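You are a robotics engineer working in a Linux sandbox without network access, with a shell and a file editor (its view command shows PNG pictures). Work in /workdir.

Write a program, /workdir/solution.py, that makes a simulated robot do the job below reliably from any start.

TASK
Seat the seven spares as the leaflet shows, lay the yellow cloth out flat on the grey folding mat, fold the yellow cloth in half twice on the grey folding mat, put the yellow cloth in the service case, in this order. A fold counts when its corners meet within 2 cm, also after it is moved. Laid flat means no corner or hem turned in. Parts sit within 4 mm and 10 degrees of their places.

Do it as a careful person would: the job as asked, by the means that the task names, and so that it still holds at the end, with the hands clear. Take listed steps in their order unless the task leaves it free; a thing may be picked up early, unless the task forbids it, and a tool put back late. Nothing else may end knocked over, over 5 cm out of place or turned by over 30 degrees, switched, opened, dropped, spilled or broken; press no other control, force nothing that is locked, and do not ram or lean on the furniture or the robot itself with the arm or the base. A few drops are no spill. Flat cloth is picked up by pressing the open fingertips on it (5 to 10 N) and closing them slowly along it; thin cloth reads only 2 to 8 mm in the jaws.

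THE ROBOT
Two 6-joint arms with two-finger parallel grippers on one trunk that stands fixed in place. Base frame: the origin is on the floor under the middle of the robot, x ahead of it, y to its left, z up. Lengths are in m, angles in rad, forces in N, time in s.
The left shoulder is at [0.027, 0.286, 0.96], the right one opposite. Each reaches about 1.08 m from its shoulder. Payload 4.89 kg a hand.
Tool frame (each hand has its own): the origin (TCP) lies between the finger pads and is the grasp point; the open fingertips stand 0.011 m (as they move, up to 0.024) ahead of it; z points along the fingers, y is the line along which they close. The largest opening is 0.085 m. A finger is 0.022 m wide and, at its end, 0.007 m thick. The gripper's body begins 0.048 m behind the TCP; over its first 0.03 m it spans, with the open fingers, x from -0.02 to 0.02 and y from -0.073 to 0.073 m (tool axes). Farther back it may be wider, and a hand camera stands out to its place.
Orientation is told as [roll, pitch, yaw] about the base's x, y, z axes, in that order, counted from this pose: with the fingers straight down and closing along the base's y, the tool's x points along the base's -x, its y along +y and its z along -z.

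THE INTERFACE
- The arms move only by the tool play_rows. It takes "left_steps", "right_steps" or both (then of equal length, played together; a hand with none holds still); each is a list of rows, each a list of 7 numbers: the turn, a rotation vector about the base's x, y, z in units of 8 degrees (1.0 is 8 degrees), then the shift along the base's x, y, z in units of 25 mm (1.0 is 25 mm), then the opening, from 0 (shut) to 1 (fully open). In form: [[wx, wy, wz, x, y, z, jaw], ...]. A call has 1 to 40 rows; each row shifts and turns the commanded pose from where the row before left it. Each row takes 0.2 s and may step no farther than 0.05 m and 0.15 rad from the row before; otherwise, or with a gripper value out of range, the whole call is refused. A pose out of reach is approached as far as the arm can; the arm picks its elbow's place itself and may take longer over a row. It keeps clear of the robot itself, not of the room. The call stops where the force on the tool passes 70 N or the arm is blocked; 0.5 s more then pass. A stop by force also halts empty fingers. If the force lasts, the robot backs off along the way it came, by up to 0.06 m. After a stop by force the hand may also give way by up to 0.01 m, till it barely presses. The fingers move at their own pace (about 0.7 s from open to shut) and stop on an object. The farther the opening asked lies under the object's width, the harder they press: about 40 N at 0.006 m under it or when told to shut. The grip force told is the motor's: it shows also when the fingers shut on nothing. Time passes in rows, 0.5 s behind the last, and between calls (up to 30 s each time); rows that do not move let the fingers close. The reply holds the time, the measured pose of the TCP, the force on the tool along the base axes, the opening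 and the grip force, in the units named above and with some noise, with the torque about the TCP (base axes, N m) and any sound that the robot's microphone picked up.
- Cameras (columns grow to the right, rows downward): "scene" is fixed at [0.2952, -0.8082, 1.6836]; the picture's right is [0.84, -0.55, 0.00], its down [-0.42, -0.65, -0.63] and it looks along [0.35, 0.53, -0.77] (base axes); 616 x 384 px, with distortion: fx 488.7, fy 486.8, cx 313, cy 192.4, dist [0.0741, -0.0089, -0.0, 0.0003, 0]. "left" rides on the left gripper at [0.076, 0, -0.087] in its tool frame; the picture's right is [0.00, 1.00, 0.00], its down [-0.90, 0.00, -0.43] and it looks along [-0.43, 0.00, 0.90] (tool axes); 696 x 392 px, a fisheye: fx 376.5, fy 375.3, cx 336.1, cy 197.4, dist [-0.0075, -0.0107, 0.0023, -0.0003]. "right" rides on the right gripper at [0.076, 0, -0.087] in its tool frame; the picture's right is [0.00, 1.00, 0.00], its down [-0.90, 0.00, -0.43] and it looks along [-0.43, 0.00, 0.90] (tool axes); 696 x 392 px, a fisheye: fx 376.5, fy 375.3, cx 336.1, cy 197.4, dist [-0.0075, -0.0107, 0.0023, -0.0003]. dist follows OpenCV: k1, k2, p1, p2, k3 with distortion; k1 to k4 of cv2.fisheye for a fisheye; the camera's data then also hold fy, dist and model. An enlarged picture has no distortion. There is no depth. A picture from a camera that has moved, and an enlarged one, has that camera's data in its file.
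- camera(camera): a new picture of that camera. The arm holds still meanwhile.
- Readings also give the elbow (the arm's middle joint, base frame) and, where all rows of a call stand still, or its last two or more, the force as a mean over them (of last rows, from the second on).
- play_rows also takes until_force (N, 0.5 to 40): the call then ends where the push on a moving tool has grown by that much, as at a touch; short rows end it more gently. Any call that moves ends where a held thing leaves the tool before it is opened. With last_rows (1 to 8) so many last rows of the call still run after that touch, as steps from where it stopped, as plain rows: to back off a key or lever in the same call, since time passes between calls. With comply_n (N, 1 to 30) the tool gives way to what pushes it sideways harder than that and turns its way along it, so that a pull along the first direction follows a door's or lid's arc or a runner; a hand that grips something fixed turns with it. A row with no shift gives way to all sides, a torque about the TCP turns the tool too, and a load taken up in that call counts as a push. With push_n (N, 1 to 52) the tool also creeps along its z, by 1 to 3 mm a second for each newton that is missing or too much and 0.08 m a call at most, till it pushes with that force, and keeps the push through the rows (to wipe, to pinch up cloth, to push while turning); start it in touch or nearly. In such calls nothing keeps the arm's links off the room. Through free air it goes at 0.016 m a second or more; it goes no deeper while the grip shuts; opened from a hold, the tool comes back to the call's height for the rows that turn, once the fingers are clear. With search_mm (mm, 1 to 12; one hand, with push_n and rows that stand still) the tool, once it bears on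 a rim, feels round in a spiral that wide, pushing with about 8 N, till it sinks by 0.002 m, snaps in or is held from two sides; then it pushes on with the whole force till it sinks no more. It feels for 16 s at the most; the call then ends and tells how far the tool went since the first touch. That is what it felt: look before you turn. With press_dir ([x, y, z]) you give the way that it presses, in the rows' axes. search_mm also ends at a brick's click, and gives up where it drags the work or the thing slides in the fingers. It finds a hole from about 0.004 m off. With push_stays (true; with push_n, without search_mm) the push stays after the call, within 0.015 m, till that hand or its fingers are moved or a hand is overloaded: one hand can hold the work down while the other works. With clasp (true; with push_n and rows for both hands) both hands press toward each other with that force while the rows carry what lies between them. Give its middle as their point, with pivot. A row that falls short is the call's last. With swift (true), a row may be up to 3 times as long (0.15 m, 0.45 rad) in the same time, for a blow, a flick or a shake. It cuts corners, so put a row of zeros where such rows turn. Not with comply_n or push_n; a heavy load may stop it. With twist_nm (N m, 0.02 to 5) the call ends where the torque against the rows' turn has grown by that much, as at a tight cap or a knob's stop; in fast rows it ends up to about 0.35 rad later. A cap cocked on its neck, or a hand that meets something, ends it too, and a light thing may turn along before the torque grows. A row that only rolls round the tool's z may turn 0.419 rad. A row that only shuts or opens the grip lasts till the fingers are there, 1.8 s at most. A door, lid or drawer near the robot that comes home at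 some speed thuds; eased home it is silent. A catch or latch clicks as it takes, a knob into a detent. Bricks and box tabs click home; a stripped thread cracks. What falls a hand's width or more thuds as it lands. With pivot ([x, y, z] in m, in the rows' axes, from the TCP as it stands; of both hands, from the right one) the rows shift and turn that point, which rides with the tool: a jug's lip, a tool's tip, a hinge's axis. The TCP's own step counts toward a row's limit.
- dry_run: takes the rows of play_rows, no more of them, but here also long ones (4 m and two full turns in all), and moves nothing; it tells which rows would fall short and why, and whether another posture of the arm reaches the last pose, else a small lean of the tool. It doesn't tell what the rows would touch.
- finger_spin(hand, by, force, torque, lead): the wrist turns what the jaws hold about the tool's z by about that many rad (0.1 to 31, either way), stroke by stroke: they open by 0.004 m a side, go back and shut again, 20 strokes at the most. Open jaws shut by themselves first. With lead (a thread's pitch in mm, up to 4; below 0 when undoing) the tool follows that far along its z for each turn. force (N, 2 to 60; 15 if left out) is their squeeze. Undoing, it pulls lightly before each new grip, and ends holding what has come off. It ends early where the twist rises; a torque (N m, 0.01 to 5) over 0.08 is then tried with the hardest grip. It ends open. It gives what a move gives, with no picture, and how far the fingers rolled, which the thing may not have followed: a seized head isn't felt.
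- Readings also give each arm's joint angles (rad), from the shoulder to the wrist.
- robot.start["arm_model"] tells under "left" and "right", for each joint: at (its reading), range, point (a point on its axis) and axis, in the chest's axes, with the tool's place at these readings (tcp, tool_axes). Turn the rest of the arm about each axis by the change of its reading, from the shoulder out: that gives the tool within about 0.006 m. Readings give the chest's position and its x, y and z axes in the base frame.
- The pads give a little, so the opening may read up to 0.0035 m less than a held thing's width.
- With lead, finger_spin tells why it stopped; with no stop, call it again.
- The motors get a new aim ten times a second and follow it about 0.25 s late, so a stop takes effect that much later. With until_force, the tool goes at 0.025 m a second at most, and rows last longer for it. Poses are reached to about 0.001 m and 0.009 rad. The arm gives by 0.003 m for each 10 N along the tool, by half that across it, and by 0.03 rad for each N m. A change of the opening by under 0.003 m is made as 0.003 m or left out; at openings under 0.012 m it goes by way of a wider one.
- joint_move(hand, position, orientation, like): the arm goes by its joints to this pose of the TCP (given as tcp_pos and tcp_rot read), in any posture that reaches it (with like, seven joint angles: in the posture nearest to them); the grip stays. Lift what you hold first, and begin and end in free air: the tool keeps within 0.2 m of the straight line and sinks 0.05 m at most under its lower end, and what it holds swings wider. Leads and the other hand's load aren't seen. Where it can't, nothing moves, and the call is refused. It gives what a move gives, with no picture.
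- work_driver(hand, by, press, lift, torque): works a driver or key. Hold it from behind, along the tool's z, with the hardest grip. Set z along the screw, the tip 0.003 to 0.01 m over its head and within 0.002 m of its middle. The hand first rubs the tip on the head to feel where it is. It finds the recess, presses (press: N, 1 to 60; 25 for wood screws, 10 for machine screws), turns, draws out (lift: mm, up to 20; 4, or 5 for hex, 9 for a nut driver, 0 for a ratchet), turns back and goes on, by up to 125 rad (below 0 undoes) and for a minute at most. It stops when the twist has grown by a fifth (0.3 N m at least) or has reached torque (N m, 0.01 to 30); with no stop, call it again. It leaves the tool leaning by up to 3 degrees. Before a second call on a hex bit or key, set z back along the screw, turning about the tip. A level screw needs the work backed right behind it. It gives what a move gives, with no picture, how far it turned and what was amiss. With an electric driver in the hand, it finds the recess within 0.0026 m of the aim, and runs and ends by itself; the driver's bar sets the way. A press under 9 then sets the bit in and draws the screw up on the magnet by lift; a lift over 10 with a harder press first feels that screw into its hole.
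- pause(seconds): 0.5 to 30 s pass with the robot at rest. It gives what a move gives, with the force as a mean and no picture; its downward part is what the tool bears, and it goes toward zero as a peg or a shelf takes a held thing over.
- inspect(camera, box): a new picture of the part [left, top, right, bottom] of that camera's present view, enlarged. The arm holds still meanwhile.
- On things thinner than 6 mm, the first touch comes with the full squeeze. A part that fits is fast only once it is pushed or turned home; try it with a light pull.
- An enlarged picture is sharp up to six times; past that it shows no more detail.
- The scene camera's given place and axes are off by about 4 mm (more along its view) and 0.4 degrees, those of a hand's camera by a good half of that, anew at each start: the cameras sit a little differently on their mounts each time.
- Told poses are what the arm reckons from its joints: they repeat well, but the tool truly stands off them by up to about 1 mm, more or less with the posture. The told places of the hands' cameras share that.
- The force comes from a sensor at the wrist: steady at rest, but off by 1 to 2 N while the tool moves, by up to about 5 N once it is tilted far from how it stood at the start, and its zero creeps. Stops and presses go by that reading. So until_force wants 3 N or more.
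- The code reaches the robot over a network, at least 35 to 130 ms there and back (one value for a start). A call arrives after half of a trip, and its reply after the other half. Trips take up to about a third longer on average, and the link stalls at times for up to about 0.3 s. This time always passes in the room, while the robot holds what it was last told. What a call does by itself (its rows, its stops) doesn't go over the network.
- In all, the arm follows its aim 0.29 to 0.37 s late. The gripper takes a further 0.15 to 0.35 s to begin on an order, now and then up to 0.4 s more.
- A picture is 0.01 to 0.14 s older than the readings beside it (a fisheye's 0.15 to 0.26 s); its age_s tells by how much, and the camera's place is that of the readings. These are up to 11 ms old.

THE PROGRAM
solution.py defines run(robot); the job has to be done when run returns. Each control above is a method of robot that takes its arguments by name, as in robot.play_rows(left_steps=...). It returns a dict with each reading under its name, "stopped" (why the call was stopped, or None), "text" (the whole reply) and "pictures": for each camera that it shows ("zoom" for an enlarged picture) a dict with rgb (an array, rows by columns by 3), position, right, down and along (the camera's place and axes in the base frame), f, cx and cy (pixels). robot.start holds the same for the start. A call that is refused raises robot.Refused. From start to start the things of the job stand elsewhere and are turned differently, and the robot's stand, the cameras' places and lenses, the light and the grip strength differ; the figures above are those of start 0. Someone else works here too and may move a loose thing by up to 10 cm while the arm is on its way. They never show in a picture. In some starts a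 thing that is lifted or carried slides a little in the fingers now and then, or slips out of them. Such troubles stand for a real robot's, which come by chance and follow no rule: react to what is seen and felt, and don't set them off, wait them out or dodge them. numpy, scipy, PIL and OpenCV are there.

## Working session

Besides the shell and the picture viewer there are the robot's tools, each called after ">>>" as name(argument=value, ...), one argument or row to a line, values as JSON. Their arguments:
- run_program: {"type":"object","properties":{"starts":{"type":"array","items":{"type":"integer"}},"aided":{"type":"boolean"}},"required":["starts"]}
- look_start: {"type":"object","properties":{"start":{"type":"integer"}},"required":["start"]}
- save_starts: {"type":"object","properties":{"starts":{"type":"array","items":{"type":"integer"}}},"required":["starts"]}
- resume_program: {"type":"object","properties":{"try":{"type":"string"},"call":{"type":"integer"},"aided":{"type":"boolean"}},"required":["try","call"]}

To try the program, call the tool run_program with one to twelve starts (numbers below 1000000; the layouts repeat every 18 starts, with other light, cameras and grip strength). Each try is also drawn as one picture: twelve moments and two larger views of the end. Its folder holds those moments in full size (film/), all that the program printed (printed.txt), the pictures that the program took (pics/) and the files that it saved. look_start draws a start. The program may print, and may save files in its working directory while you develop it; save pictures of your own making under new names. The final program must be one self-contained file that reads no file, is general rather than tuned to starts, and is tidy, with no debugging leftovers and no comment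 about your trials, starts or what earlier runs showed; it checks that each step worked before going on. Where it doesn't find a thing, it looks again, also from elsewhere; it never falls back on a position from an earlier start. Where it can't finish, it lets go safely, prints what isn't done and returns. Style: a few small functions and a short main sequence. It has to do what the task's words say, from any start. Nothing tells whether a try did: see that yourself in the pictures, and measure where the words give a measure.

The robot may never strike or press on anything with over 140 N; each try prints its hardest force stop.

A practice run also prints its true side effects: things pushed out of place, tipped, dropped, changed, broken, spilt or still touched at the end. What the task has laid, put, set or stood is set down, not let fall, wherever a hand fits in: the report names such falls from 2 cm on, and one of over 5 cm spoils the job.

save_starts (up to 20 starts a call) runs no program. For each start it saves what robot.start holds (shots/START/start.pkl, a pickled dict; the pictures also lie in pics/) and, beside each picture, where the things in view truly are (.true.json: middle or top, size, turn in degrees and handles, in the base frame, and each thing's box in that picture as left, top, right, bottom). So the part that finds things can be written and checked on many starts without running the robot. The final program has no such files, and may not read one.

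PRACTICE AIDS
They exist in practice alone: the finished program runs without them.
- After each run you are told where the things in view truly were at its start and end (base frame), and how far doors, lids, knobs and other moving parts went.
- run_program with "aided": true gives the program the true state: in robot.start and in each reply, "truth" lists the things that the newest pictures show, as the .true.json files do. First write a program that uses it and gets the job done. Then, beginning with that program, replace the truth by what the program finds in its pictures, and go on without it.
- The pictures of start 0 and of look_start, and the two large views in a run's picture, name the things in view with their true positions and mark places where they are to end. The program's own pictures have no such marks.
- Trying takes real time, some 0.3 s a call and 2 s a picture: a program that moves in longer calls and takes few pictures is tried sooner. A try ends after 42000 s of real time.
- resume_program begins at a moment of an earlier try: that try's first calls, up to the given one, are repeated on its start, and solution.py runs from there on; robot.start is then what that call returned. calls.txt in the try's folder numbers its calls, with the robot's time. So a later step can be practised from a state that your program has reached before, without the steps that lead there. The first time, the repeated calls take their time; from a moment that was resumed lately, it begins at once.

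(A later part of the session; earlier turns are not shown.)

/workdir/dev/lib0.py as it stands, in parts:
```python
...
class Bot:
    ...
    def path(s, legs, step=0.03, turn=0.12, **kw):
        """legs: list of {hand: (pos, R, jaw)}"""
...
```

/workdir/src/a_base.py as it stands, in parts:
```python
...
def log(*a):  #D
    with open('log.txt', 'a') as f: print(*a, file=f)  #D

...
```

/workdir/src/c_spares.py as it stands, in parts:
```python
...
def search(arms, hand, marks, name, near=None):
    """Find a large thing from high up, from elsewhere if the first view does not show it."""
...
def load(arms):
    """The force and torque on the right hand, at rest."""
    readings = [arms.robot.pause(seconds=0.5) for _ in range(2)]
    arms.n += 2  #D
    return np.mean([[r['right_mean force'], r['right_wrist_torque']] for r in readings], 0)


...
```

View /workdir/runs/152_start125/film/07_249s.png

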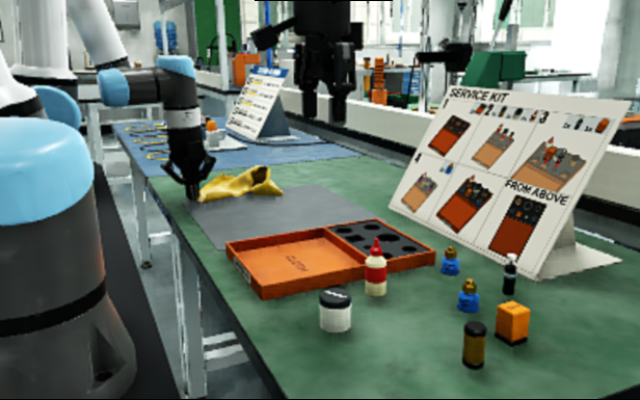

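```bash
cd /workdir; grep -n "MAT_TOP\s*=\|MAT_TOP,.*=" src/[abc]_*.py; grep -v "SHORT\|   cloth" runs/152_start125/log.txt | cut -c1-200 | sed -n 48,110p
cat > dev/edgepinch.py <<'E'
import glob,re,pickle,numpy as np,os
n=0;c=[]
for f in sorted(glob.glob('runs/*/log.txt')):
    d=os.path.dirname(f)
    if not os.path.exists(d+'/scene.pkl'): continue
    try: mat=pickle.load(open(d+'/scene.pkl','rb'))[0]
    except Exception: continue
    L=open(f).read().split('\n')
    for i,l in enumerate(L):
        m=re.search(r' shut +(\w+) +p=\[(.*?)\] a=\[(.*?)\] w=(\S+) F=\[(.*?)\].*T=\[(.*?)\]',l)
        if not m: continue
        p=np.array(m[2].split(),float);a=np.array(m[3].split(),float);n+=1
        if a[2]==0: continue
        out=-np.sign(a[2])*np.array([np.cos(np.radians(a[0]+90)),np.sin(np.radians(a[0]+90))])
        s=p[:2]+out*0.033; e=p[:2]
        ds=abs(s-mat[:2]).max()-0.178; de=abs(e-mat[:2]).max()-0.178
        if ds>-0.002 and de<0: c.append((d,l[:4],round(ds*1000),round(de*1000),a.tolist(),m[4],m[5],m[6],any('limit' in x for x in L[i-3:i+2])))
print(n,len(c))
for x in c: print(x)
E
python3 dev/edgepinch.py | tail -70
```

```text
src/c_spares.py:64:MAT_TOP, CASE_FLOOR, FOAM_TOP = TABLE + 0.002, TABLE + 0.004, TABLE + 0.019
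  STOPPED 142 stopped in row 1 (left hand): the force on the tool passed its limit at 91 N (the readings are from after the stop); the commanded pose is now the measured one
  STOPPED 145 stopped in row 1 (left hand): the force on the tool passed its limit at 89 N (the readings are from after the stop); the commanded pose is now the measured one
   corner (np.float64(-13.003927736333548), 5, {'left': (Tip(at=array([0.6294, 0.2493]), out=array([ 0.9181, -0.3964]), flaw=np.float64(1.7991318890569823), index=np.int64(395)), np.float64(66.6473628
   case 0.6 [ 0.4635 -0.1488 -0.0966]
   corner (np.float64(-7.095010524050846), 6, {'left': (Tip(at=array([0.5298, 0.3607]), out=array([ 0.8619, -0.507 ]), flaw=np.float64(2.985224880261566), index=np.int64(576)), np.float64(59.535990569
   case 0.6 [ 0.4635 -0.1488 -0.0966]
   corner (np.float64(-6.28513876477901), 7, {'left': (Tip(at=array([0.4621, 0.4504]), out=array([0.1146, 0.9934]), flaw=np.float64(3.486064310214991), index=np.int64(704)), np.float64(-6.579848765279
   case 0.6 [ 0.4615 -0.1488 -0.0966]
   corner (np.float64(-5.193508359271643), 4, {'left': (Tip(at=array([0.4806, 0.2646]), out=array([-0.8919, -0.4522]), flaw=np.float64(2.1639679601247455), index=np.int64(232)), np.float64(-63.1158291
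   case 0.61 [ 0.4634 -0.1488 -0.0966]
   corner (np.float64(-4.058226825572505), 5, {'left': (Tip(at=array([0.6294, 0.2491]), out=array([ 0.9201, -0.3917]), flaw=np.float64(1.7428698520931754), index=np.int64(394)), np.float64(66.93970890
   case 0.6 [ 0.4634 -0.1488 -0.0966]
   corner (np.float64(-0.5363203954796856), 0, {'left': (Tip(at=array([0.3122, 0.2931]), out=array([-0.9794, -0.2018]), flaw=np.float64(0.6675334734137237), index=np.int64(0)), np.float64(-78.35549329
   edge left [-0.8]
230  341s( 621) shut     left  p=[0.3418 0.2985 0.7667] a=[-78.   0.   4.] w=0.0019 F=[2.3 0.7 7.2] g=30 T=[ 0.05 -0.14  0.01]
231  342s( 625) pinch    left  p=[0.3404 0.2983 0.7851] a=[-78.  -0.   3.] w=0.0019 F=[ 0.4 -0.8  0.4] g=30 T=[ 0.13  0.05 -0.02]
233  344s( 630) trailed  left  p=[0.3469 0.2826 0.8215] a=[-78.   0.   3.] w=0.0019 F=[-0.3  0.1 -0.2] g=30 T=[ 0.02 -0.05 -0.01]
   corner (np.float64(-9.720469853416981), 2, {'left': (Tip(at=array([0.6032, 0.261 ]), out=array([ 0.9941, -0.1089]), flaw=np.float64(2.847972363461942), index=np.int64(355)), np.float64(83.747829838
   case 0.8 [ 0.4688 -0.1491 -0.0966]
   corner (np.float64(-4.592004489782465), 4, {'left': (Tip(at=array([0.4276, 0.4357]), out=array([-0.1075,  0.9942]), flaw=np.float64(4.058980111290562), index=np.int64(662)), np.float64(6.1689658351
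   case 0.86 [ 0.4688 -0.1491 -0.0966]
   corner (np.float64(-3.128395500908061), 3, {'left': (Tip(at=array([0.5201, 0.3517]), out=array([ 0.5355, -0.8446]), flaw=np.float64(6.195271971401416), index=np.int64(526)), np.float64(32.375651654
   case 0.86 [ 0.4688 -0.1491 -0.0966]
   corner (np.float64(-2.1232020887025427), 0, {'left': (Tip(at=array([0.294 , 0.2696]), out=array([-0.9788, -0.2047]), flaw=np.float64(0.494861300721309), index=np.int64(0)), np.float64(-78.189611954
   edge left [-0.8]
  STOPPED 294 stopped in row 11 (left hand): the force on the tool passed its limit at 143 N (the readings are from after the stop); the commanded pose is now the measured one
  STOPPED 295 stopped in row 1 (left hand): the force on the tool passed its limit at 105 N (the readings are from after the stop); the commanded pose is now the measured one
295  412s( 714) shut     left  p=[0.3226 0.276  0.7705] a=[-79.  -0.   3.] w=0.0019 F=[2.2 0.1 2.8] g=30 T=[-0.04  0.21 -0.02]
  STOPPED 296 stopped in row 1 (left hand): the force on the tool passed its limit at 93 N (the readings are from after the stop); the commanded pose is now the measured one
296  412s( 716) pinch    left  p=[0.3226 0.2762 0.7701] a=[-79.  -0.   3.] w=0.0019 F=[ 1.1 -0.3  2.8] g=30 T=[0.   0.12 0.  ]
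298  414s( 723) trailed  left  p=[0.3394 0.2437 0.854 ] a=[-78.  -0.   2.] w=0.0019 F=[-0.3  0.5  0. ] g=30 T=[-0.07 -0.01 -0.01]
   corner (np.float64(-11.554088339150187), 1, {'left': (Tip(at=array([0.5908, 0.2583]), out=array([ 0.939 , -0.3439]), flaw=np.float64(1.03896243905163), index=np.int64(335)), np.float64(69.885485252
   case 0.78 [ 0.462  -0.1494 -0.0966]
   corner (np.float64(-8.287793066264964), 2, {'left': (Tip(at=array([0.5341, 0.3036]), out=array([ 0.8138, -0.5812]), flaw=np.float64(1.8995755568312669), index=np.int64(554)), np.float64(54.46435782
   case 0.8 [ 0.4633 -0.1497 -0.0966]
   corner (np.float64(-6.939357691231309), 3, {'left': (Tip(at=array([0.5061, 0.3475]), out=array([ 0.8301, -0.5577]), flaw=np.float64(2.878165182476934), index=np.int64(636)), np.float64(56.106146886
   case 0.8 [ 0.4621 -0.1494 -0.0966]
   corner (np.float64(-4.309037224566268), 4, {'left': (Tip(at=array([0.3737, 0.3929]), out=array([-0.3842,  0.9233]), flaw=np.float64(3.3461258019020854), index=np.int64(787)), np.float64(22.59129137
   case 0.77 [ 0.4617 -0.1494 -0.0966]
   corner (np.float64(-2.561218450867205), 1, {'left': (Tip(at=array([0.5909, 0.2577]), out=array([ 0.9383, -0.3459]), flaw=np.float64(1.0333078344838207), index=np.int64(336)), np.float64(69.76265624
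   case 0.79 [ 0.4634 -0.1497 -0.0966]
   corner (np.float64(0.5233320469792694), 2, {'left': (Tip(at=array([0.5345, 0.3031]), out=array([ 0.8196, -0.573 ]), flaw=np.float64(1.7199665012966323), index=np.int64(553)), np.float64(55.04254657
   case 0.78 [ 0.4639 -0.1494 -0.0966]
   corner (np.float64(2.0742291601729868), 3, {'left': (Tip(at=array([0.5061, 0.3475]), out=array([ 0.8358, -0.549 ]), flaw=np.float64(2.8939136457051227), index=np.int64(635)), np.float64(56.69820186
   case 0.79 [ 0.4637 -0.1497 -0.0966]
   corner (np.float64(3.2302239661772227), 0, {'left': (Tip(at=array([0.3267, 0.1932]), out=array([ 0.2893, -0.9572]), flaw=np.float64(5.832905330015077), index=np.int64(50)), np.float64(16.8146173323
   edge left [-4.8]
408  533s( 851) shut     left  p=[0.3221 0.226  0.7667] a=[17.  0.  3.] w=0.0029 F=[-13.7   0.8  21.2] g=30 T=[0.16 0.24 0.02]
409  534s( 854) pinch    left  p=[0.3214 0.226  0.7862] a=[17.  0.  3.] w=0.0029 F=[-0.2  0.1 -0.1] g=30 T=[-0.01 -0.01 -0.05]
411  536s( 860) trailed  left  p=[0.3304 0.2138 0.8254] a=[17. -0.  3.] w=0.0029 F=[-0.2 -0.1  0.2] g=30 T=[ 0.02 -0.01 -0.04]
   corner (np.float64(-9.557771048674704), 6, {'left': (Tip(at=array([0.5262, 0.3384]), out=array([0.9553, 0.2957]), flaw=np.float64(2.0479927095404915), index=np.int64(603)), np.float64(-72.800415894
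   case 0.67 [ 0.4615 -0.1497 -0.0966]
   corner (np.float64(-8.778777238765585), 4, {'left': (Tip(at=array([0.5291, 0.2456]), out=array([ 0.4429, -0.8966]), flaw=np.float64(1.2838058545521112), index=np.int64(477)), np.float64(26.28623869
   case 0.66 [ 0.4615 -0.1497 -0.0966]
   corner (np.float64(-6.8909076369659195), 9, {'left': (Tip(at=array([0.3816, 0.3699]), out=array([0.9363, 0.3512]), flaw=np.float64(1.320969596143118), index=np.int64(962)), np.float64(-69.437565808
   case 0.66 [ 0.4615 -0.1497 -0.0966]
not done the cloth could not be laid flat
549 20
('runs/133_start139', '584 ', 3, -10, [23.0, 0.0, -3.0], '0.0022', '-0.6  1.1  7.9', '-0.08 -0.05 -0.04', False)
('runs/133_start143', '328 ', 9, -19, [58.0, 0.0, 3.0], '0.0052', '-1.  -1.4  7. ', '0.01 0.06 0.03', False)
('runs/133_start143', '579 ', 7, -7, [116.0, 0.0, -3.0], '0.0023', '-4.  -0.9  8.9', ' 0.04 -0.02 -0.01', False)
('runs/144_start158', '187 ', 0, -25, [50.0, 1.0, -3.0], '0.0020', ' 0.5 -0.2  7.5', '-0.2  -0.11  0.01', False)
('runs/144_start161', '125 ', -1, -30, [59.0, 0.0, 3.0], '0.0026', ' 1.  -1.2  5.4', '0.02 0.04 0.  ', False)
('runs/147_start164', '291 ', 3, -20, [134.0, -0.0, -3.0], '0.0024', '-1.1  2.7  7.1', ' 0.02 -0.16  0.01', False)
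('runs/147_start168', '318 ', -2, -35, [176.0, -0.0, -3.0], '0.0036', '-1.8  0.5  7.2', ' 0.04  0.01 -0.05', False)
('runs/147_start176', '328 ', 2, -19, [128.0, -0.0, -3.0], '0.0019', '-1.3  1.3  6.7', ' 0.07 -0.01  0.  ', False)
('runs/151_start107', '176 ', -2, -29, [-35.0, 0.0, 3.0], '0.0019', '-2.3  2.1  8.9', ' 0.11 -0.11 -0.02', False)
('runs/151_start107', '221 ', 25, -4, [117.0, -0.0, -3.0], '0.0019', '1.2 2.6 3.5', '-0.02  0.    0.  ', False)
('runs/151_start197', '213 ', 17, -4, [41.0, 1.0, -3.0], '0.0020', '-0.7  0.6  7. ', '-0.12  0.   -0.02', False)
('runs/152_start125', '138 ', 4, -22, [-81.0, -0.0, 3.0], '0.0019', ' 5.1 -0.4  7.9', ' 0.04  0.46 -0.01', True)
('runs/152_start125', '230 ', -1, -23, [-78.0, 0.0, 4.0], '0.0019', '2.3 0.7 7.2', ' 0.05 -0.14  0.01', False)
('runs/152_start125', '295 ', 19, -14, [-79.0, -0.0, 3.0], '0.0019', '2.2 0.1 2.8', '-0.04  0.21 -0.02', True)
('runs/152_start143', '131 ', 20, -7, [54.0, 1.0, -3.0], '0.0023', ' 1.9 -0.8  7.4', '-0.09 -0.04  0.02', False)
('runs/152_start143', '152 ', 10, -22, [-103.0, -0.0, -3.0], '0.0032', '-1.   0.2  6.6', ' 0.04  0.08 -0.04', False)
('runs/152_start17', '185 ', 13, -7, [-37.0, -0.0, 3.0], '0.0020', '-0.1  0.4  1.9', ' 0.03 -0.11 -0.03', False)
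('runs/152_start179', '129 ', 0, -1, [91.0, -0.0, -3.0], '0.0024', '-2.1  1.2  7.3', '-0.02  0.05  0.  ', False)
('runs/152_start26', ' 94 ', 0, -32, [-17.0, 0.0, 3.0], '0.0017', '-0.9  0.9  7.1', ' 0.17 -0.11  0.01', False)
('runs/152_start89', '152 ', 13, -3, [29.0, 0.0, -3.0], '0.0015', '-1.5  0.5  6.9', '0.1  0.03 0.01', False)
```

```bash
cd /workdir; cat src/c_spares.py
```

```text
# ---------------------------------------------------------------- finding the mat, the case and the spares

# Per spare, in m: radius, height, width between the pads, height of the fingertips over its foot.
SPARES = {'filter': (0.012, 0.049, 0.024, 0.027), 'grease': (0.020, 0.045, 0.040, 0.024),
          'oil': (0.015, 0.085, 0.030, 0.030), 'shock': (0.010, 0.061, 0.016, 0.034),
          'relay': (0.019, 0.044, 0.028, 0.024), 'cup': (0.015, 0.043, 0.014, 0.026)}
# Its bands from foot to top, in mm: from, to, radius, colour.
BANDS = {'filter': [(0, 8, 12, 'black'), (8, 41, 11.5, 'amber'), (41, 49, 12, 'black')],
         'grease': [(0, 34, 19.7, 'white'), (34, 45, 20, 'black')],
         'oil': [(0, 20, 15, 'white'), (20, 46, 15, 'red'), (46, 55, 13, 'white'), (61, 70, 8.4, 'red')],
         'shock': [(0, 28, 8, 'black'), (33, 45, 8, 'black'), (55, 61, 6, 'white')],
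         'relay': [(0, 7, 14, 'black'), (7, 44, 13.5, 'orange')],
         'cup': [(0, 26, 13.5, 'blue'), (26, 38, 8.3, 'brown')]}
LOOKS = {
    ('filter', 'upright'): [(45, circle(12), 'edge', 2), (49, circle(7), 'dark', 1), (25, circle(9), 'green', -1),
                            (49, circle(17), 'dark', -0.4), (49, circle(4), 'pale', -1)],
    ('grease', 'upright'): [(40, circle(20), 'edge', 1.5), (45, circle(16), 'grey', 1), (45, circle(4), 'pale', 0.5),
                            (20, circle(16), 'green', -1), (45, circle(16), 'pale', -0.7)],
    ('oil', 'upright'): [(48, circle(15), 'edge', 1), (67, circle(8.4), 'edge', 1), (70, circle(6), 'red', 1),
                         (53, circle(12.5), 'pale', 0.6), (20, circle(11), 'green', -1)],
    ('shock', 'upright'): [(58, circle(6), 'edge', 2), (61, circle(3.5), 'pale', 1), (61, circle(9), 'pale', -0.7),
                           (20, circle(5), 'green', -1), (20, circle(6), 'brown', -1), (20, circle(6), 'blue', -1)],
    ('relay', 'upright'): [(43, box(13.4, 13.4), 'edge', 2), (44, box(10, 10), 'orange', 1),
                           (22, circle(10), 'green', -1), (30, circle(28), 'orange', -0.4)],
    ('cup', 'upright'): [(19, circle(14), 'edge', 1), (43, circle(4.3), 'edge', 0.5), (19, circle(12), 'blue', 1.2),
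                         (37, circle(5), 'blue', -0.6), (37, circle(5), 'green', -1)],
    ('grease', 'inverted'): [(42, circle(19.7), 'edge', 2), (45, circle(15), 'pale', 1), (45, circle(5), 'dark', -1)],
    ('relay', 'inverted'): [(42, box(14, 14), 'edge', 2), (44, box(10, 10), 'dark', 1), (44, box(18, 18), 'dark', -1)]}


def lying_looks(name):
    """Marks of a spare on its side, about its middle, with its top toward +x."""
    axis, middle = max(band[2] for band in BANDS[name]), SPARES[name][1] * 500
    marks = []
    for a, b, r, colour in BANDS[name]:
        a, b, top = a - middle, b - middle, axis + 0.95 * r
        sides = [np.vstack([stroke((a, y), (b, y)) for y in (-out, out)]) for out in (r, r + 5)]
        ends = np.vstack([stroke((x, -0.6 * r), (x, 0.6 * r)) for x in (a, b)])
        marks += [(top if name == 'relay' else axis, sides[0], 'edge', (b - a) / 25), (top, ends, 'edge', 0.7),
                  (top, box(0.35 * (b - a), 0.55 * r, (a + b) / 2), colour, 1), (axis, sides[1], colour, -0.4)]
    return marks


LOOKS.update({(name, 'lying'): lying_looks(name) for name in SPARES})
LOOKS['cup', 'lying'][0] = (14, stroke((-19, -14), (-19, 14)), 'blue', 1)
LOOKS['cup', 'lying'] += [(14, box(17, 18, -8), 'blue', -1)]
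LOOKS['grease', 'lying'] += [(38, box(3, 14, 17), 'white', -1), (38, box(14, 12, -6), 'white', 1)]
# The leaflet's order, with each pocket's place on the case (mm) and its outline.
POCKETS = [('filter', (122.5, -62), circle(13.4)), ('grease', (119.5, 0), circle(21.4)),
           ('oil', (122.5, 62), circle(16.4)), ('shock', (64.5, -24), circle(9.4)),
           ('relay', (64.5, 23), box(15.4, 15.4)), ('cup', (66.5, -69), circle(16.4)), ('cup', (66.5, 69), circle(16.4))]
FOAM = [(19, shape + np.r_[spot, 0, 0] / 1000, 'rim', 1) for _, spot, shape in POCKETS]
CASE = [(22, box(152, 96), 'edge', 2), (10, box(70, 70, -59), 'orange', 1),
        (19, stroke((94, -80), (94, 80)), 'dark', 1), (0, box(175, 119), 'orange', -1)]
MAT = [(2, box(178, 178), 'edge', 1), (2, box(165, 165), 'grey', 1), (2, box(165, 165), 'green', -0.5),
       (0, box(190, 190), 'green', 0.5)]
BRINK = [(0, stroke((0, -150), (0, 150)), 'edge', 1), (0, stroke((5, -150), (5, 150)), 'green', 1),
         (0, stroke((-5, -150), (-5, 150)), 'green', -1)]
LEAFLET = [(0, stroke((0, -210), (0, 210)), 'edge', 1), (10, stroke((4, -205), (4, 205)), 'pale', 1),
           (0, stroke((-12, -200), (-12, 200)), 'pale', -0.7), (0, stroke((-12, -200), (-12, 200)), 'green', 0.5),
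           *[(10, stroke((4, y - 8), (4, y + 8)), 'pale', 0.2 if abs(y) < 210 else -0.3) for y in (-220, -200, 200, 220)]]
MAT_TOP, CASE_FLOOR, FOAM_TOP = TABLE + 0.002, TABLE + 0.004, TABLE + 0.019
Spare = namedtuple('Spare', 'name pose state floor sure', defaults=('upright', TABLE, True))


def search(arms, hand, marks, name, near=None):
    """Find a large thing from high up, from elsewhere if the first view does not show it."""
    side = 1 if hand == 'left' else -1
    for x, y in (0.42, 0.25), (0.6, 0.2), (0.5, 0.45), (0.55, 0.02):
        arms.go(hand, dict(p=[x, side * y, TABLE + 0.46], yaw=0))
        mid, reach = (np.array([x + 0.2, side * y]), 0.45) if near is None else (near, 0.2)
        score, pose = locate([arms.look(hand)], marks, mid, reach, 0.003, range(-30, 31, 3))
        log('   search', name, score, pose)  #D
        if score > 0.6:
            return pose
    raise Unfinished(f'the {name} was not found')


def balance(arms, hand, mat):
    """Take out a camera's colour cast, so that the mat shows in its bluish grey."""
    pic = arms.view(hand, np.r_[mat[:2], MAT_TOP], 0.2, 0.36, back=0.06)
    grey = np.nanmedian(sample(pic, grid(mat, 0.14, 0.005), MAT_TOP), (0, 1))
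    arms.tint[hand] *= grey[1] / grey * [0.93, 1, 0.985]
    log('   tint', hand, arms.tint[hand])  #D


def find_mat(arms):
    """Find the mat and the table's front edge, and calibrate the left camera on the mat's corners."""
    mat = search(arms, 'left', MAT, 'folding mat')
    balance(arms, 'left', mat)
    pics = [arms.view('left', np.r_[mat[:2], MAT_TOP], 0.27, height, yaw, back=0.06)
            for height, yaw in ((0.36, 0), (0.36, 90), (0.22, 90), (0.22, -90), (0.36, -90))]
    _, mat = locate(pics, MAT[:1], mat, 0.015, 0.001, mat[2] + np.arange(-3, 3.1, 0.5))
    corners = [((2, np.vstack([stroke((-15 * a, 0), (-70 * a, 0)), stroke((0, -15 * b), (0, -70 * b))]), 'edge', 1),
                0.1775 * np.array([a, b])) for a in (1, -1) for b in (1, -1)]
    arms.mount['left'], mat = calibrate(pics, corners, mat, 0.0004)
    log('   mat', mat, [t['top'] for t in arms.thing('mat')])  #D
    score, brink = locate([trued(pic, arms.mount['left']) for pic in pics], BRINK, mat[:2] - [0.24, 0], 0.06, 0.001)
    log('   brink', score, brink, brink[0] - mat[0])  #D
    if score < 0.4:
        raise Unfinished("the table's edge was not found")
    return mat, brink[0]


def pocket(k, case):
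    return np.r_[placed(np.divide(POCKETS[k][1], 1000), case), case[2]]


def foam_view(arms, case, height=0.17, yaw=0):
    return arms.view('right', np.r_[placed([0.094, 0], case), FOAM_TOP], 0.12, height, yaw, back=0)


def sight_case(pic, case, filled=0):
    """The case's pose from its rim and empty pockets, or None if they are not about where they were."""
    marks = FOAM[filled:] + [(24, box(152, 96), 'edge', 1)]
    score, rough = locate([pic], marks, case, 0.03, 0.0008, case[2] + np.arange(-6, 6.1, 1))
    _, pose = locate([pic], marks, rough, 0.003, 0.00025, rough[2] + np.arange(-1.2, 1.3, 0.2))
    log('   case', round(score, 2), pose)  #D
    return pose if score > 0.4 else None


def find_case(arms, filled=0, case=None):
    """The case's pose; it is searched for if it is not where it last stood."""
    for yaw in 0, -90, 90, 0:
        rough = search(arms, 'right', CASE, 'service case') if case is None else case
        pic = foam_view(arms, rough, yaw=yaw) if FOAM[filled:] else arms.view('right', np.r_[rough[:2], FOAM_TOP], 0.2, 0.32, yaw)
        case = sight_case(pic, rough, filled)
        if case is not None:
            return case
    raise Unfinished('the pockets of the case were not found')


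def calibrate_on_case(arms, case):
    pics = [foam_view(arms, case, height, yaw) for height, yaw in ((0.14, 0), (0.14, -90), (0.28, -90), (0.28, 90), (0.14, 90))]
    landmarks = [((19, shape, 'rim', 1), np.divide(spot, 1000)) for _, spot, shape in POCKETS]
    arms.mount['right'], case = calibrate(pics, landmarks, case, 0.0002)
    return case


def floor_at(places, scene):
    """The height of what a spare would lie on."""
    x, y = np.moveaxis(local(places, scene.case), -1, 0)
    in_case, on_mat = (abs(x) < 0.152) & (abs(y) < 0.096), abs(local(places, scene.mat)).max(-1) < 0.178
    return np.select([in_case & (x > 0.035), in_case, on_mat], [FOAM_TOP, CASE_FLOOR, MAT_TOP], TABLE)


def off_limits(places, scene):
    """Where no loose spare can be: the leaflet, which has pictures of them, and the pockets already filled."""
    x, y = np.moveaxis(local(places, scene.leaflet), -1, 0)
    filled = [norm(places - pocket(k, scene.case)[:2]) < 0.012 for k in range(scene.filled)]
    return np.any([(x > -0.008) & (abs(y) < 0.228 + np.clip(x, 0, 0.06)), *filled], 0)


def turns_of(name, state, step):
    return np.arange(0, 360 if state == 'lying' else 90 if name == 'relay' else 1, step)


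def spot_spares(arms, scene, mid, names, fallen=False):
    """Likely places of the named spares, best first, from three views round mid; fallen also seeks toppled ones."""
    pics = [arms.view('right', np.r_[mid + [dx, dy], TABLE], 0.27, 0.38, yaw, 5)
            for dx, dy, yaw in ((0.04, 0.05, 55), (-0.04, 0, 0), (0.04, -0.02, -55))]
    pickle.dump((list(map(small, pics)), mid, scene.case, names, arms.truth), open('fs_%03d.pkl' % arms.n, 'wb'))  #D
    half, px = (0.27, 0.0015) if fallen else (0.36, 0.0012)
    places = grid(mid, half, px)
    floors = floor_at(places, scene)
    on_table = match(pics, [(0, circle(30), 'green', 1)], mid, half, px)[0] > 0.3
    free = (on_table | fallen & (floors > TABLE)) & ~off_limits(places, scene)
    scores = {name: np.max([match(pics, marks, mid, half, px, turns_of(*kind, 15), floor).max(0) * (abs(floors - floor) < 0.01)
                            for kind, marks in LOOKS.items() if kind[0] == name and (fallen or kind[1] == 'upright')
                            for floor in (TABLE, FOAM_TOP)[:1 + fallen]], 0) for name in set(names)}
    found, names = [], list(names)
    while names:
        name = max(names, key=lambda name: (scores[name] * free).max())
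        best = np.unravel_index((scores[name] * free).argmax(), free.shape)
        log('   spare', name, scores[name][best].round(2), places[best])  #D
        if (scores[name] * free)[best] > (0.3 if fallen else 0.4):
            found.append(Spare(name, np.r_[places[best], 0]))
            free &= norm(places - places[best]) > 0.025
        names.remove(name)
    return found


def filter_heading(pics, pose, floor):
    """Where a lying filter's top points: only at its foot a groove dims the end of the yellow paper."""
    strip = placed(np.dstack(np.meshgrid(np.arange(-0.021, 0.021, 0.0001), np.linspace(-0.003, 0.003, 20))), pose)
    vote = 0
    for pic in pics:
        yellow = np.nan_to_num(sample(pic, strip, floor + 0.0235).mean(0) @ [1, 0, -1])
        paper = yellow[yellow >= 0.3 * np.median(yellow)]
        vote += paper[-10:-2].mean() / paper[-30:-15].mean() - paper[2:10].mean() / paper[15:30].mean()
    log('   filter vote', vote)  #D
    return pose[2] + 180 * (vote < 0)


def examine(arms, scene, name, at):
    """The named spare near a point, exactly, from two close views; None if it is not there."""
    for _ in range(2):
        pics = [arms.view('right', np.r_[at[:2], TABLE + 0.03], 0.075, 0.17, yaw, back=0) for yaw in (-50, 50)]
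        under = float(floor_at(at[:2], scene))
        fits = [(*locate(pics, marks, at, 0.03, 0.001, turns_of(*kind, 10), floor), kind, floor) for kind, marks in LOOKS.items()
                for floor in {under, min(under, CASE_FLOOR) if kind[1] == 'upright' else under}]
        score, pose, kind, floor = max(fits, key=lambda fit: fit[0] + 0.12 * (fit[2][0] == name))
        log('   examine', arms.n, name, pose, floor, ['%s %s %.2f' % (*f[2], f[0]) for f in sorted(fits, key=lambda f: -f[0])[:3]], [((t['centre'][:2] - pose[:2]) * 1000, t['tilt']) for t in arms.thing(name) if norm(t['centre'][:2] - pose[:2]) < 0.04])  #D
        if kind[0] != name or score < 0.4 or off_limits(pose[:2], scene):
            return None
        if norm(pose[:2] - at[:2]) < 0.015 and floor_at(pose[:2], scene) == under:
            break
        at = pose
    turns = pose[2] + np.arange(-7.5, 7.6, 1.5) if len(turns_of(*kind, 10)) > 1 else (0,)
    _, pose = locate(pics, LOOKS[kind], pose, 0.002, 0.00025, turns, floor)
    if kind[1] != 'upright': pickle.dump((list(map(small, pics)), name, kind, pose, floor, arms.truth), open('ex_%03d.pkl' % arms.n, 'wb'))  #D
    if kind == ('filter', 'lying'):
        pose[2] = filter_heading(pics, pose, floor)
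    return Spare(name, pose, kind[1], floor, score > 0.55 or floor == TABLE)


def tries_at(at, failures):
    return sum(norm(at[:2] - failure[:2]) < 0.008 for failure in failures)


def find_spare(arms, scene, name, guesses, failures):
    """A spare at a guessed place or wherever it has got to, but not where three attempts have failed."""
    areas = [guess[:2] for guess in guesses[:1]]
    areas += list(placed([[0.03, -0.23], [0.03, 0.1], [0.03, -0.5], [0.28, -0.3], [0.03, 0.4]], scene.case))
    wider = (spare.pose for mid in areas for spare in spot_spares(arms, scene, mid, [name] * 4, fallen=True))
    for at in chain(guesses, wider):
        spare = tries_at(at, failures) < 3 and examine(arms, scene, name, at)
        if spare and tries_at(spare.pose, failures) < 3:
            return spare
    raise Unfinished(f'the {name} was not found')


# ---------------------------------------------------------------- seating the spares

DROP = []  #D
def grip_height(name, floor):
    return floor + SPARES[name][3] + tip_ahead(SPARES[name][2])


def obstacles(scene):
    """Points (x, y, z) on the case's walls, the leaflet and the other spares."""
    walls = [np.linspace((x, -0.094), (x, 0.094), 40) for x in (-0.15, 0.035, 0.15)]
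    walls += [np.linspace((-0.15, y), (0.15, y), 60) for y in (-0.094, 0.094)]
    points = [(*at, TABLE + 0.024) for at in placed(np.vstack(walls), scene.case)]
    points += [(*placed([0.36 * z, y], scene.leaflet), TABLE + z) for z in (0.03, 0.08, 0.14) for y in np.linspace(-0.22, 0.22, 45)]
    seated = [Spare(POCKETS[k][0], pocket(k, scene.case), floor=CASE_FLOOR) for k in range(scene.filled)]
    for name, pose, _, floor, _ in scene.loose + seated:
        radius, height = SPARES[name][:2]
        for r, z in (radius, min(height, 0.024 if name == 'cup' else 0.058)), (0.008, height):
            points += [(*pose[:2] + r * along(a), floor + z) for a in range(0, 360, 20)]
    return np.array(points)


def clearance(at, yaw, opening, tips, scene):
    """The least room round the open hand with its fingertips at height tips, up to 2 cm."""
    points = obstacles(scene)
    points = points[points[:, 2] > tips]
    x, y = abs(local(points, np.r_[at[:2], yaw])).T
    up = points[:, 2] - tips
    out = np.minimum(0.073, opening / 2 + np.interp(up, [0, 0.02, 0.04, 0.06], [0.008, 0.011, 0.026, 0.05]))
    return np.maximum(x - np.interp(up, [0.025, 0.04], [0.012, 0.02]), y - out).min(initial=0.02)


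def best_yaw(spare, gap, scene):
    """The hand's yaw with the most room round a standing spare."""
    _, _, width, tips = SPARES[spare.name]
    yaws = wrap(spare.pose[2], 90) + np.array([-90, 0, 90]) if spare.name == 'relay' else np.arange(-90, 91, 10)
    return max(yaws[abs(yaws) < 105],
               key=lambda yaw: clearance(spare.pose, yaw, width + gap, spare.floor + tips - 0.003, scene) - 2e-5 * abs(yaw))


def holds(arms, name):
    return abs(arms.width('right') - SPARES[name][2]) < 0.0045


def let_go(arms, gap=0.01):
    arms.go('right', dict(w=min(OPEN, arms.width('right') + gap)))
    arms.go('right', dict(by=[0, 0, 0.09]), step=0.02)


def lower(arms, at, z, **goal):
    """Lower the right hand until it feels something; gives how far over z that is."""
    arms.go('right', dict(p=[*at, z - 0.011], **goal), step=0.002, until_force=4)
    return arms.pos('right')[2] - z


def pick(arms, spare, scene):
    """Grip a standing spare, checking on the way down that it is still there; tells whether it is in the hand."""
    name, pose, _, floor, _ = spare
    _, height, width, _ = SPARES[name]
    arms.go('right', dict(p=[*pose[:2], TABLE + 0.15], yaw=best_yaw(spare, 0.018, scene), w=width + 0.018),
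            dict(p=[*pose[:2], floor + min(height, 0.055) + 0.03]), step=0.03)
    pic = arms.look('right', np.r_[pose[:2], floor + 0.04], 0.04)
    still_there, _ = locate([pic], LOOKS[name, 'upright'], pose, 0.004, 0.0004, (pose[2],), floor)
    log('   still %.2f' % still_there)  #D
    if still_there > 0.15 and arms.go('right', dict(p=[*pose[:2], grip_height(name, floor)]), step=0.005, until_force=5):
        arms.go('right', dict(w=width - 0.012))
        arms.say('grip', 'right')  #D
        if holds(arms, name):
            return True
    let_go(arms)
    return False


def carry(arms, to, yaw, scene, radius, below):
    """Carry a spare that ends below under the hand over a point, as low as may be; tells whether it is still held."""
    start, points, width = arms.pos('right')[:2], obstacles(scene), arms.width('right')

    def needed(via):
        path = np.vstack([np.linspace(start, via, 40), np.linspace(via, to, 40)])
        gap = norm(points[:, None, :2] - path).min(1)
        return max([TABLE + 0.024 + below, *points[gap < radius + 0.006, 2] + below,
                    *points[gap < width / 2 + 0.03, 2] + tip_ahead(width)]) + 0.012

    via = min([(start + to) / 2 + r * along(a) for r in (0, 0.04, 0.08) for a in range(90, 271, 45)], key=needed)
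    z = needed(via)
    log('   carry foot %.3f' % (z - below - TABLE), via - (start + to) / 2)  #D
    for goal in dict(p=[*start, z]), dict(p=[*via, z], yaw=yaw), dict(p=[*to, z]):
        if not arms.go('right', goal, step=0.022) and arms.reading['stopped'] or arms.width('right') < arms.jaw['right'] + 0.004:
            arms.say('LOST', 'right')  #D
            return False
        if DROP and scene.filled not in DROP and np.random.default_rng(arms.n + int(start[0] * 1e5)).random() < (0.3 if goal['p'][0] == start[0] else 1):  #D
            DROP.append(scene.filled); arms.go('right', dict(by=[*(to - via) * 0.6 * (arms.n % 3 > 0) * ('yaw' in goal), 0.005], tilt=(25, 10))); arms.go('right', dict(w=0.07)); arms.go('right', dict(by=[0, 0, 0.03], tilt=(0, 0))); return False  #D
    return True


def load(arms):
    """The force and torque on the right hand, at rest."""
    readings = [arms.robot.pause(seconds=0.5) for _ in range(2)]
    arms.n += 2  #D
    return np.mean([[r['right_mean force'], r['right_wrist_torque']] for r in readings], 0)


def insert(arms, name, at):
    """Lower the held spare into its pocket. Where it lands on the rim, the wrist's torque tells on which side."""
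    z = grip_height(name, CASE_FLOOR)
    spots = at + np.array([r * along(a) for r, n in ((0, 1), (0.0017, 6), (0.0034, 12)) for a in np.arange(n) * 360 / n])
    odds = -norm(spots - at) / 0.002
    for _ in range(5):
        spot = spots[odds.argmax()]
        arms.go('right', dict(p=[*spot, z + 0.024]), step=0.015)
        free = load(arms)
        high = lower(arms, spot, z)
        arms.say('down %.1f' % (high * 1000), 'right')  #D
        if high > 0.003 and holds(arms, name):
            arms.move({'right': {}, 'n': 6}, push_n=7, push_stays=True)
            force, torque = load(arms) - free
            contact = (np.array([-torque[1], torque[0]]) - (z - CASE_FLOOR) * force[:2]) / max(force[2], 5)
            arms.say('push %.1f' % ((arms.pos('right')[2] - z) * 1000), 'right'); log('     lever', contact * 1000)  #D
            if name == 'filter' or norm(contact) < 0.004:
                arms.move({'right': {}, 'n': 6}, push_n=25)
                arms.say('firm %.1f' % ((arms.pos('right')[2] - z) * 1000), 'right')  #D
            odds -= 10 * (norm(spots - spot) < 0.001) + (spots - spot) @ contact / (norm(spots - spot) + 0.001) / 0.005
        if not holds(arms, name) or arms.pos('right')[2] - z < 0.0095:
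            return holds(arms, name)
    return False


def press_home(arms, name, at):
    """Press a spare to the floor of its pocket with the shut fingers; tells whether its top ends at the right height."""
    z = CASE_FLOOR + SPARES[name][1] + tip_ahead(0)
    arms.go('right', dict(p=[*at, z + 0.035], w=0), dict(p=[*at, z + 0.016]), step=0.015)
    high = lower(arms, at, z)
    for force in 20, 35, 50:
        arms.say('top %.1f' % (high * 1000), 'right')  #D
        if high > 0.0015:
            arms.move({'right': {}, 'n': 8}, push_n=force)
            arms.go('right', dict(p=[*at, z + high + 0.003]))
            high = lower(arms, at, z)
        else: break  #D
    arms.go('right', dict(by=[0, 0, 0.06]), step=0.02)
    return -0.008 < high < 0.003


def seat(arms, spare, scene):
    """Bring a standing spare into the next pocket; tells whether it sits. If it will not go in, it is put back."""
    name, target = spare.name, pocket(scene.filled, scene.case)
    if norm(spare.pose[:2] - target[:2]) < 0.003 and spare.floor == CASE_FLOOR:
        return press_home(arms, name, target[:2])
    if not pick(arms, spare, scene):
        return False
    home_yaw, yaw = arms.angles('right')[0], best_yaw(Spare(name, target, floor=CASE_FLOOR), 0.01, scene)
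    size = SPARES[name][0], grip_height(name, 0)
    inserted = carry(arms, target[:2], yaw, scene, *size) and insert(arms, name, target[:2])
    if not inserted and holds(arms, name) and carry(arms, spare.pose[:2], home_yaw, scene, *size):
        lower(arms, spare.pose[:2], grip_height(name, spare.floor))
    let_go(arms)
    return inserted and press_home(arms, name, target[:2])


def fetch(arms, spare, scene, bench, tries):
    """Lay a fallen spare along the bench, a free spot of the mat; tells whether the grip found it."""
    name, pose, state, floor, _ = spare
    height, across = SPARES[name][1], max(band[2] for band in BANDS[name]) / 500
    tips = floor + (0.003 if state == 'lying' else height - 0.018)
    grips = [(placed([x * height, 0], pose), 0, across + 0.014) for x in (0, -0.2, 0.2, -0.45, 0.45)]
    if height < 0.07:
        length = height if state == 'lying' else across
        grips[3:3] = [(placed([0, y], pose), 90, length + 0.014) for y in (0, -0.008, 0.008)]
    grips.sort(key=lambda grip: -min(0.002, clearance(grip[0], pose[2] + grip[1], grip[2], tips + 0.003, scene)))
    at, turn, opening = grips[2 * tries]
    arms.go('right', dict(p=[*at, TABLE + 0.15], yaw=wrap(pose[2] + turn + 25, 180) - 25, w=opening), dict(p=[*at, tips + 0.06]))
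    arms.go('right', dict(p=[*at, tips + tip_ahead(opening - 0.02)]), step=0.004, until_force=5)
    z = arms.pos('right')[2] - floor
    arms.go('right', dict(w=0))
    arms.say('fetch', 'right')  #D
    gripped = arms.width('right') > 0.006
    if gripped and carry(arms, bench[:2], bench[2] + turn, scene, height / 2 + norm(at - pose[:2]), z):
        arms.go('right', dict(p=[*bench[:2], MAT_TOP + z + 0.02]), step=0.02)
        lower(arms, bench[:2], MAT_TOP + z)
    let_go(arms, 0.016)
    return gripped


def roll_over(arms, spare, yaw):
    """Turn a spare on the bench by a quarter turn: an inverted one onto its side, a lying one onto its foot."""
    name, pose, state, _, _ = spare
    radius, height, _, _ = SPARES[name]
    if state == 'lying':
        yaw, ahead, before, after = 35 + wrap(pose[2] - 35), 0.034 - height / 2, max(0.026, radius + 0.008), 0.034
    else:
        ahead, before, after = 0.012, 0.036, radius + 0.012
    at = placed([ahead, 0], np.r_[pose[:2], yaw])
    arms.go('right', dict(p=[*at, TABLE + 0.12], yaw=yaw, w=2 * radius + 0.02), dict(tilt=(-50, 0)),
            dict(p=[*at, MAT_TOP + before + 0.04], tilt=(-50, 0)))
    arms.go('right', dict(p=[*at, MAT_TOP + before], tilt=(-50, 0)), step=0.004, until_force=5)
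    arms.go('right', dict(w=0))
    arms.say('roll', 'right')  #D
    arms.go('right', dict(by=[0, 0, 0.025]), dict(p=[*at, MAT_TOP + after + 0.018], tilt=(40, 0)), step=0.015)
    lower(arms, at, MAT_TOP + after, tilt=(40, 0))
    arms.say('rolled', 'right')  #D
    let_go(arms, 0.03)
    arms.go('right', dict(p=[*at, TABLE + 0.15]))


def seat_next(arms, scene):
    """Seat the leaflet's next spare; if it has fallen over, it is first stood up on the mat."""
    names = [name for name, _, _ in POCKETS[scene.filled:]]
    bench = placed([-0.07, -0.055], scene.mat)
    bench = np.r_[bench, heading(bench - ARM_ROOT['right'][:2]) - 95]
    guesses, failures, stale = [], [], all(other.name != names[0] for other in scene.loose)
    for _ in range(18):
        if stale:
            scene.loose, stale = spot_spares(arms, scene, placed([0.03, -0.23], scene.case), names), False
        spare = find_spare(arms, scene, names[0], guesses + [other.pose for other in scene.loose if other.name == names[0]], failures)
        scene.loose = [other for other in scene.loose if norm(other.pose[:2] - spare.pose[:2]) > 0.02]
        period = 180 if spare.state == 'lying' else 90 if spare.name == 'relay' else 1
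        if spare.state == 'upright':
            sits = seat(arms, spare, scene)
            log('SEAT', scene.filled, spare.name, _, sits)  #D
            guesses, stale, scene.filled = [arms.pos('right')], True, scene.filled + sits
            scene.case = find_case(arms, scene.filled, scene.case)
            if sits:
                return
            failures += [spare.pose] * (1 if spare.sure else 2)
            continue
        if norm(spare.pose[:2] - bench[:2]) < 0.04 and abs(wrap(spare.pose[2] - bench[2], period)) < 11:
            roll_over(arms, spare, bench[2])
        elif not fetch(arms, spare, scene, bench, tries_at(spare.pose, failures)):
            failures += [spare.pose] * (1 if spare.sure else 2)
        guesses = [arms.pos('right')]
    raise Unfinished(f'the {names[0]} could not be seated')


def survey(arms):
    """Find the mat, the table's edge, the leaflet and the case, and calibrate both hand cameras on them."""
    arms.move({hand: dict(by=[0, 0, TABLE + 0.46 - arms.pos(hand)[2]]) for hand in HANDS})
    arms.park('right')
    mat, brink = find_mat(arms)
    arms.park('left')
    balance(arms, 'right', mat)
    case = calibrate_on_case(arms, find_case(arms))
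    leaflet = search(arms, 'right', LEAFLET, 'leaflet', placed([0.36, 0.03], case))
    return SimpleNamespace(mat=mat, brink=brink, leaflet=leaflet, case=case, loose=[], filled=0)
```

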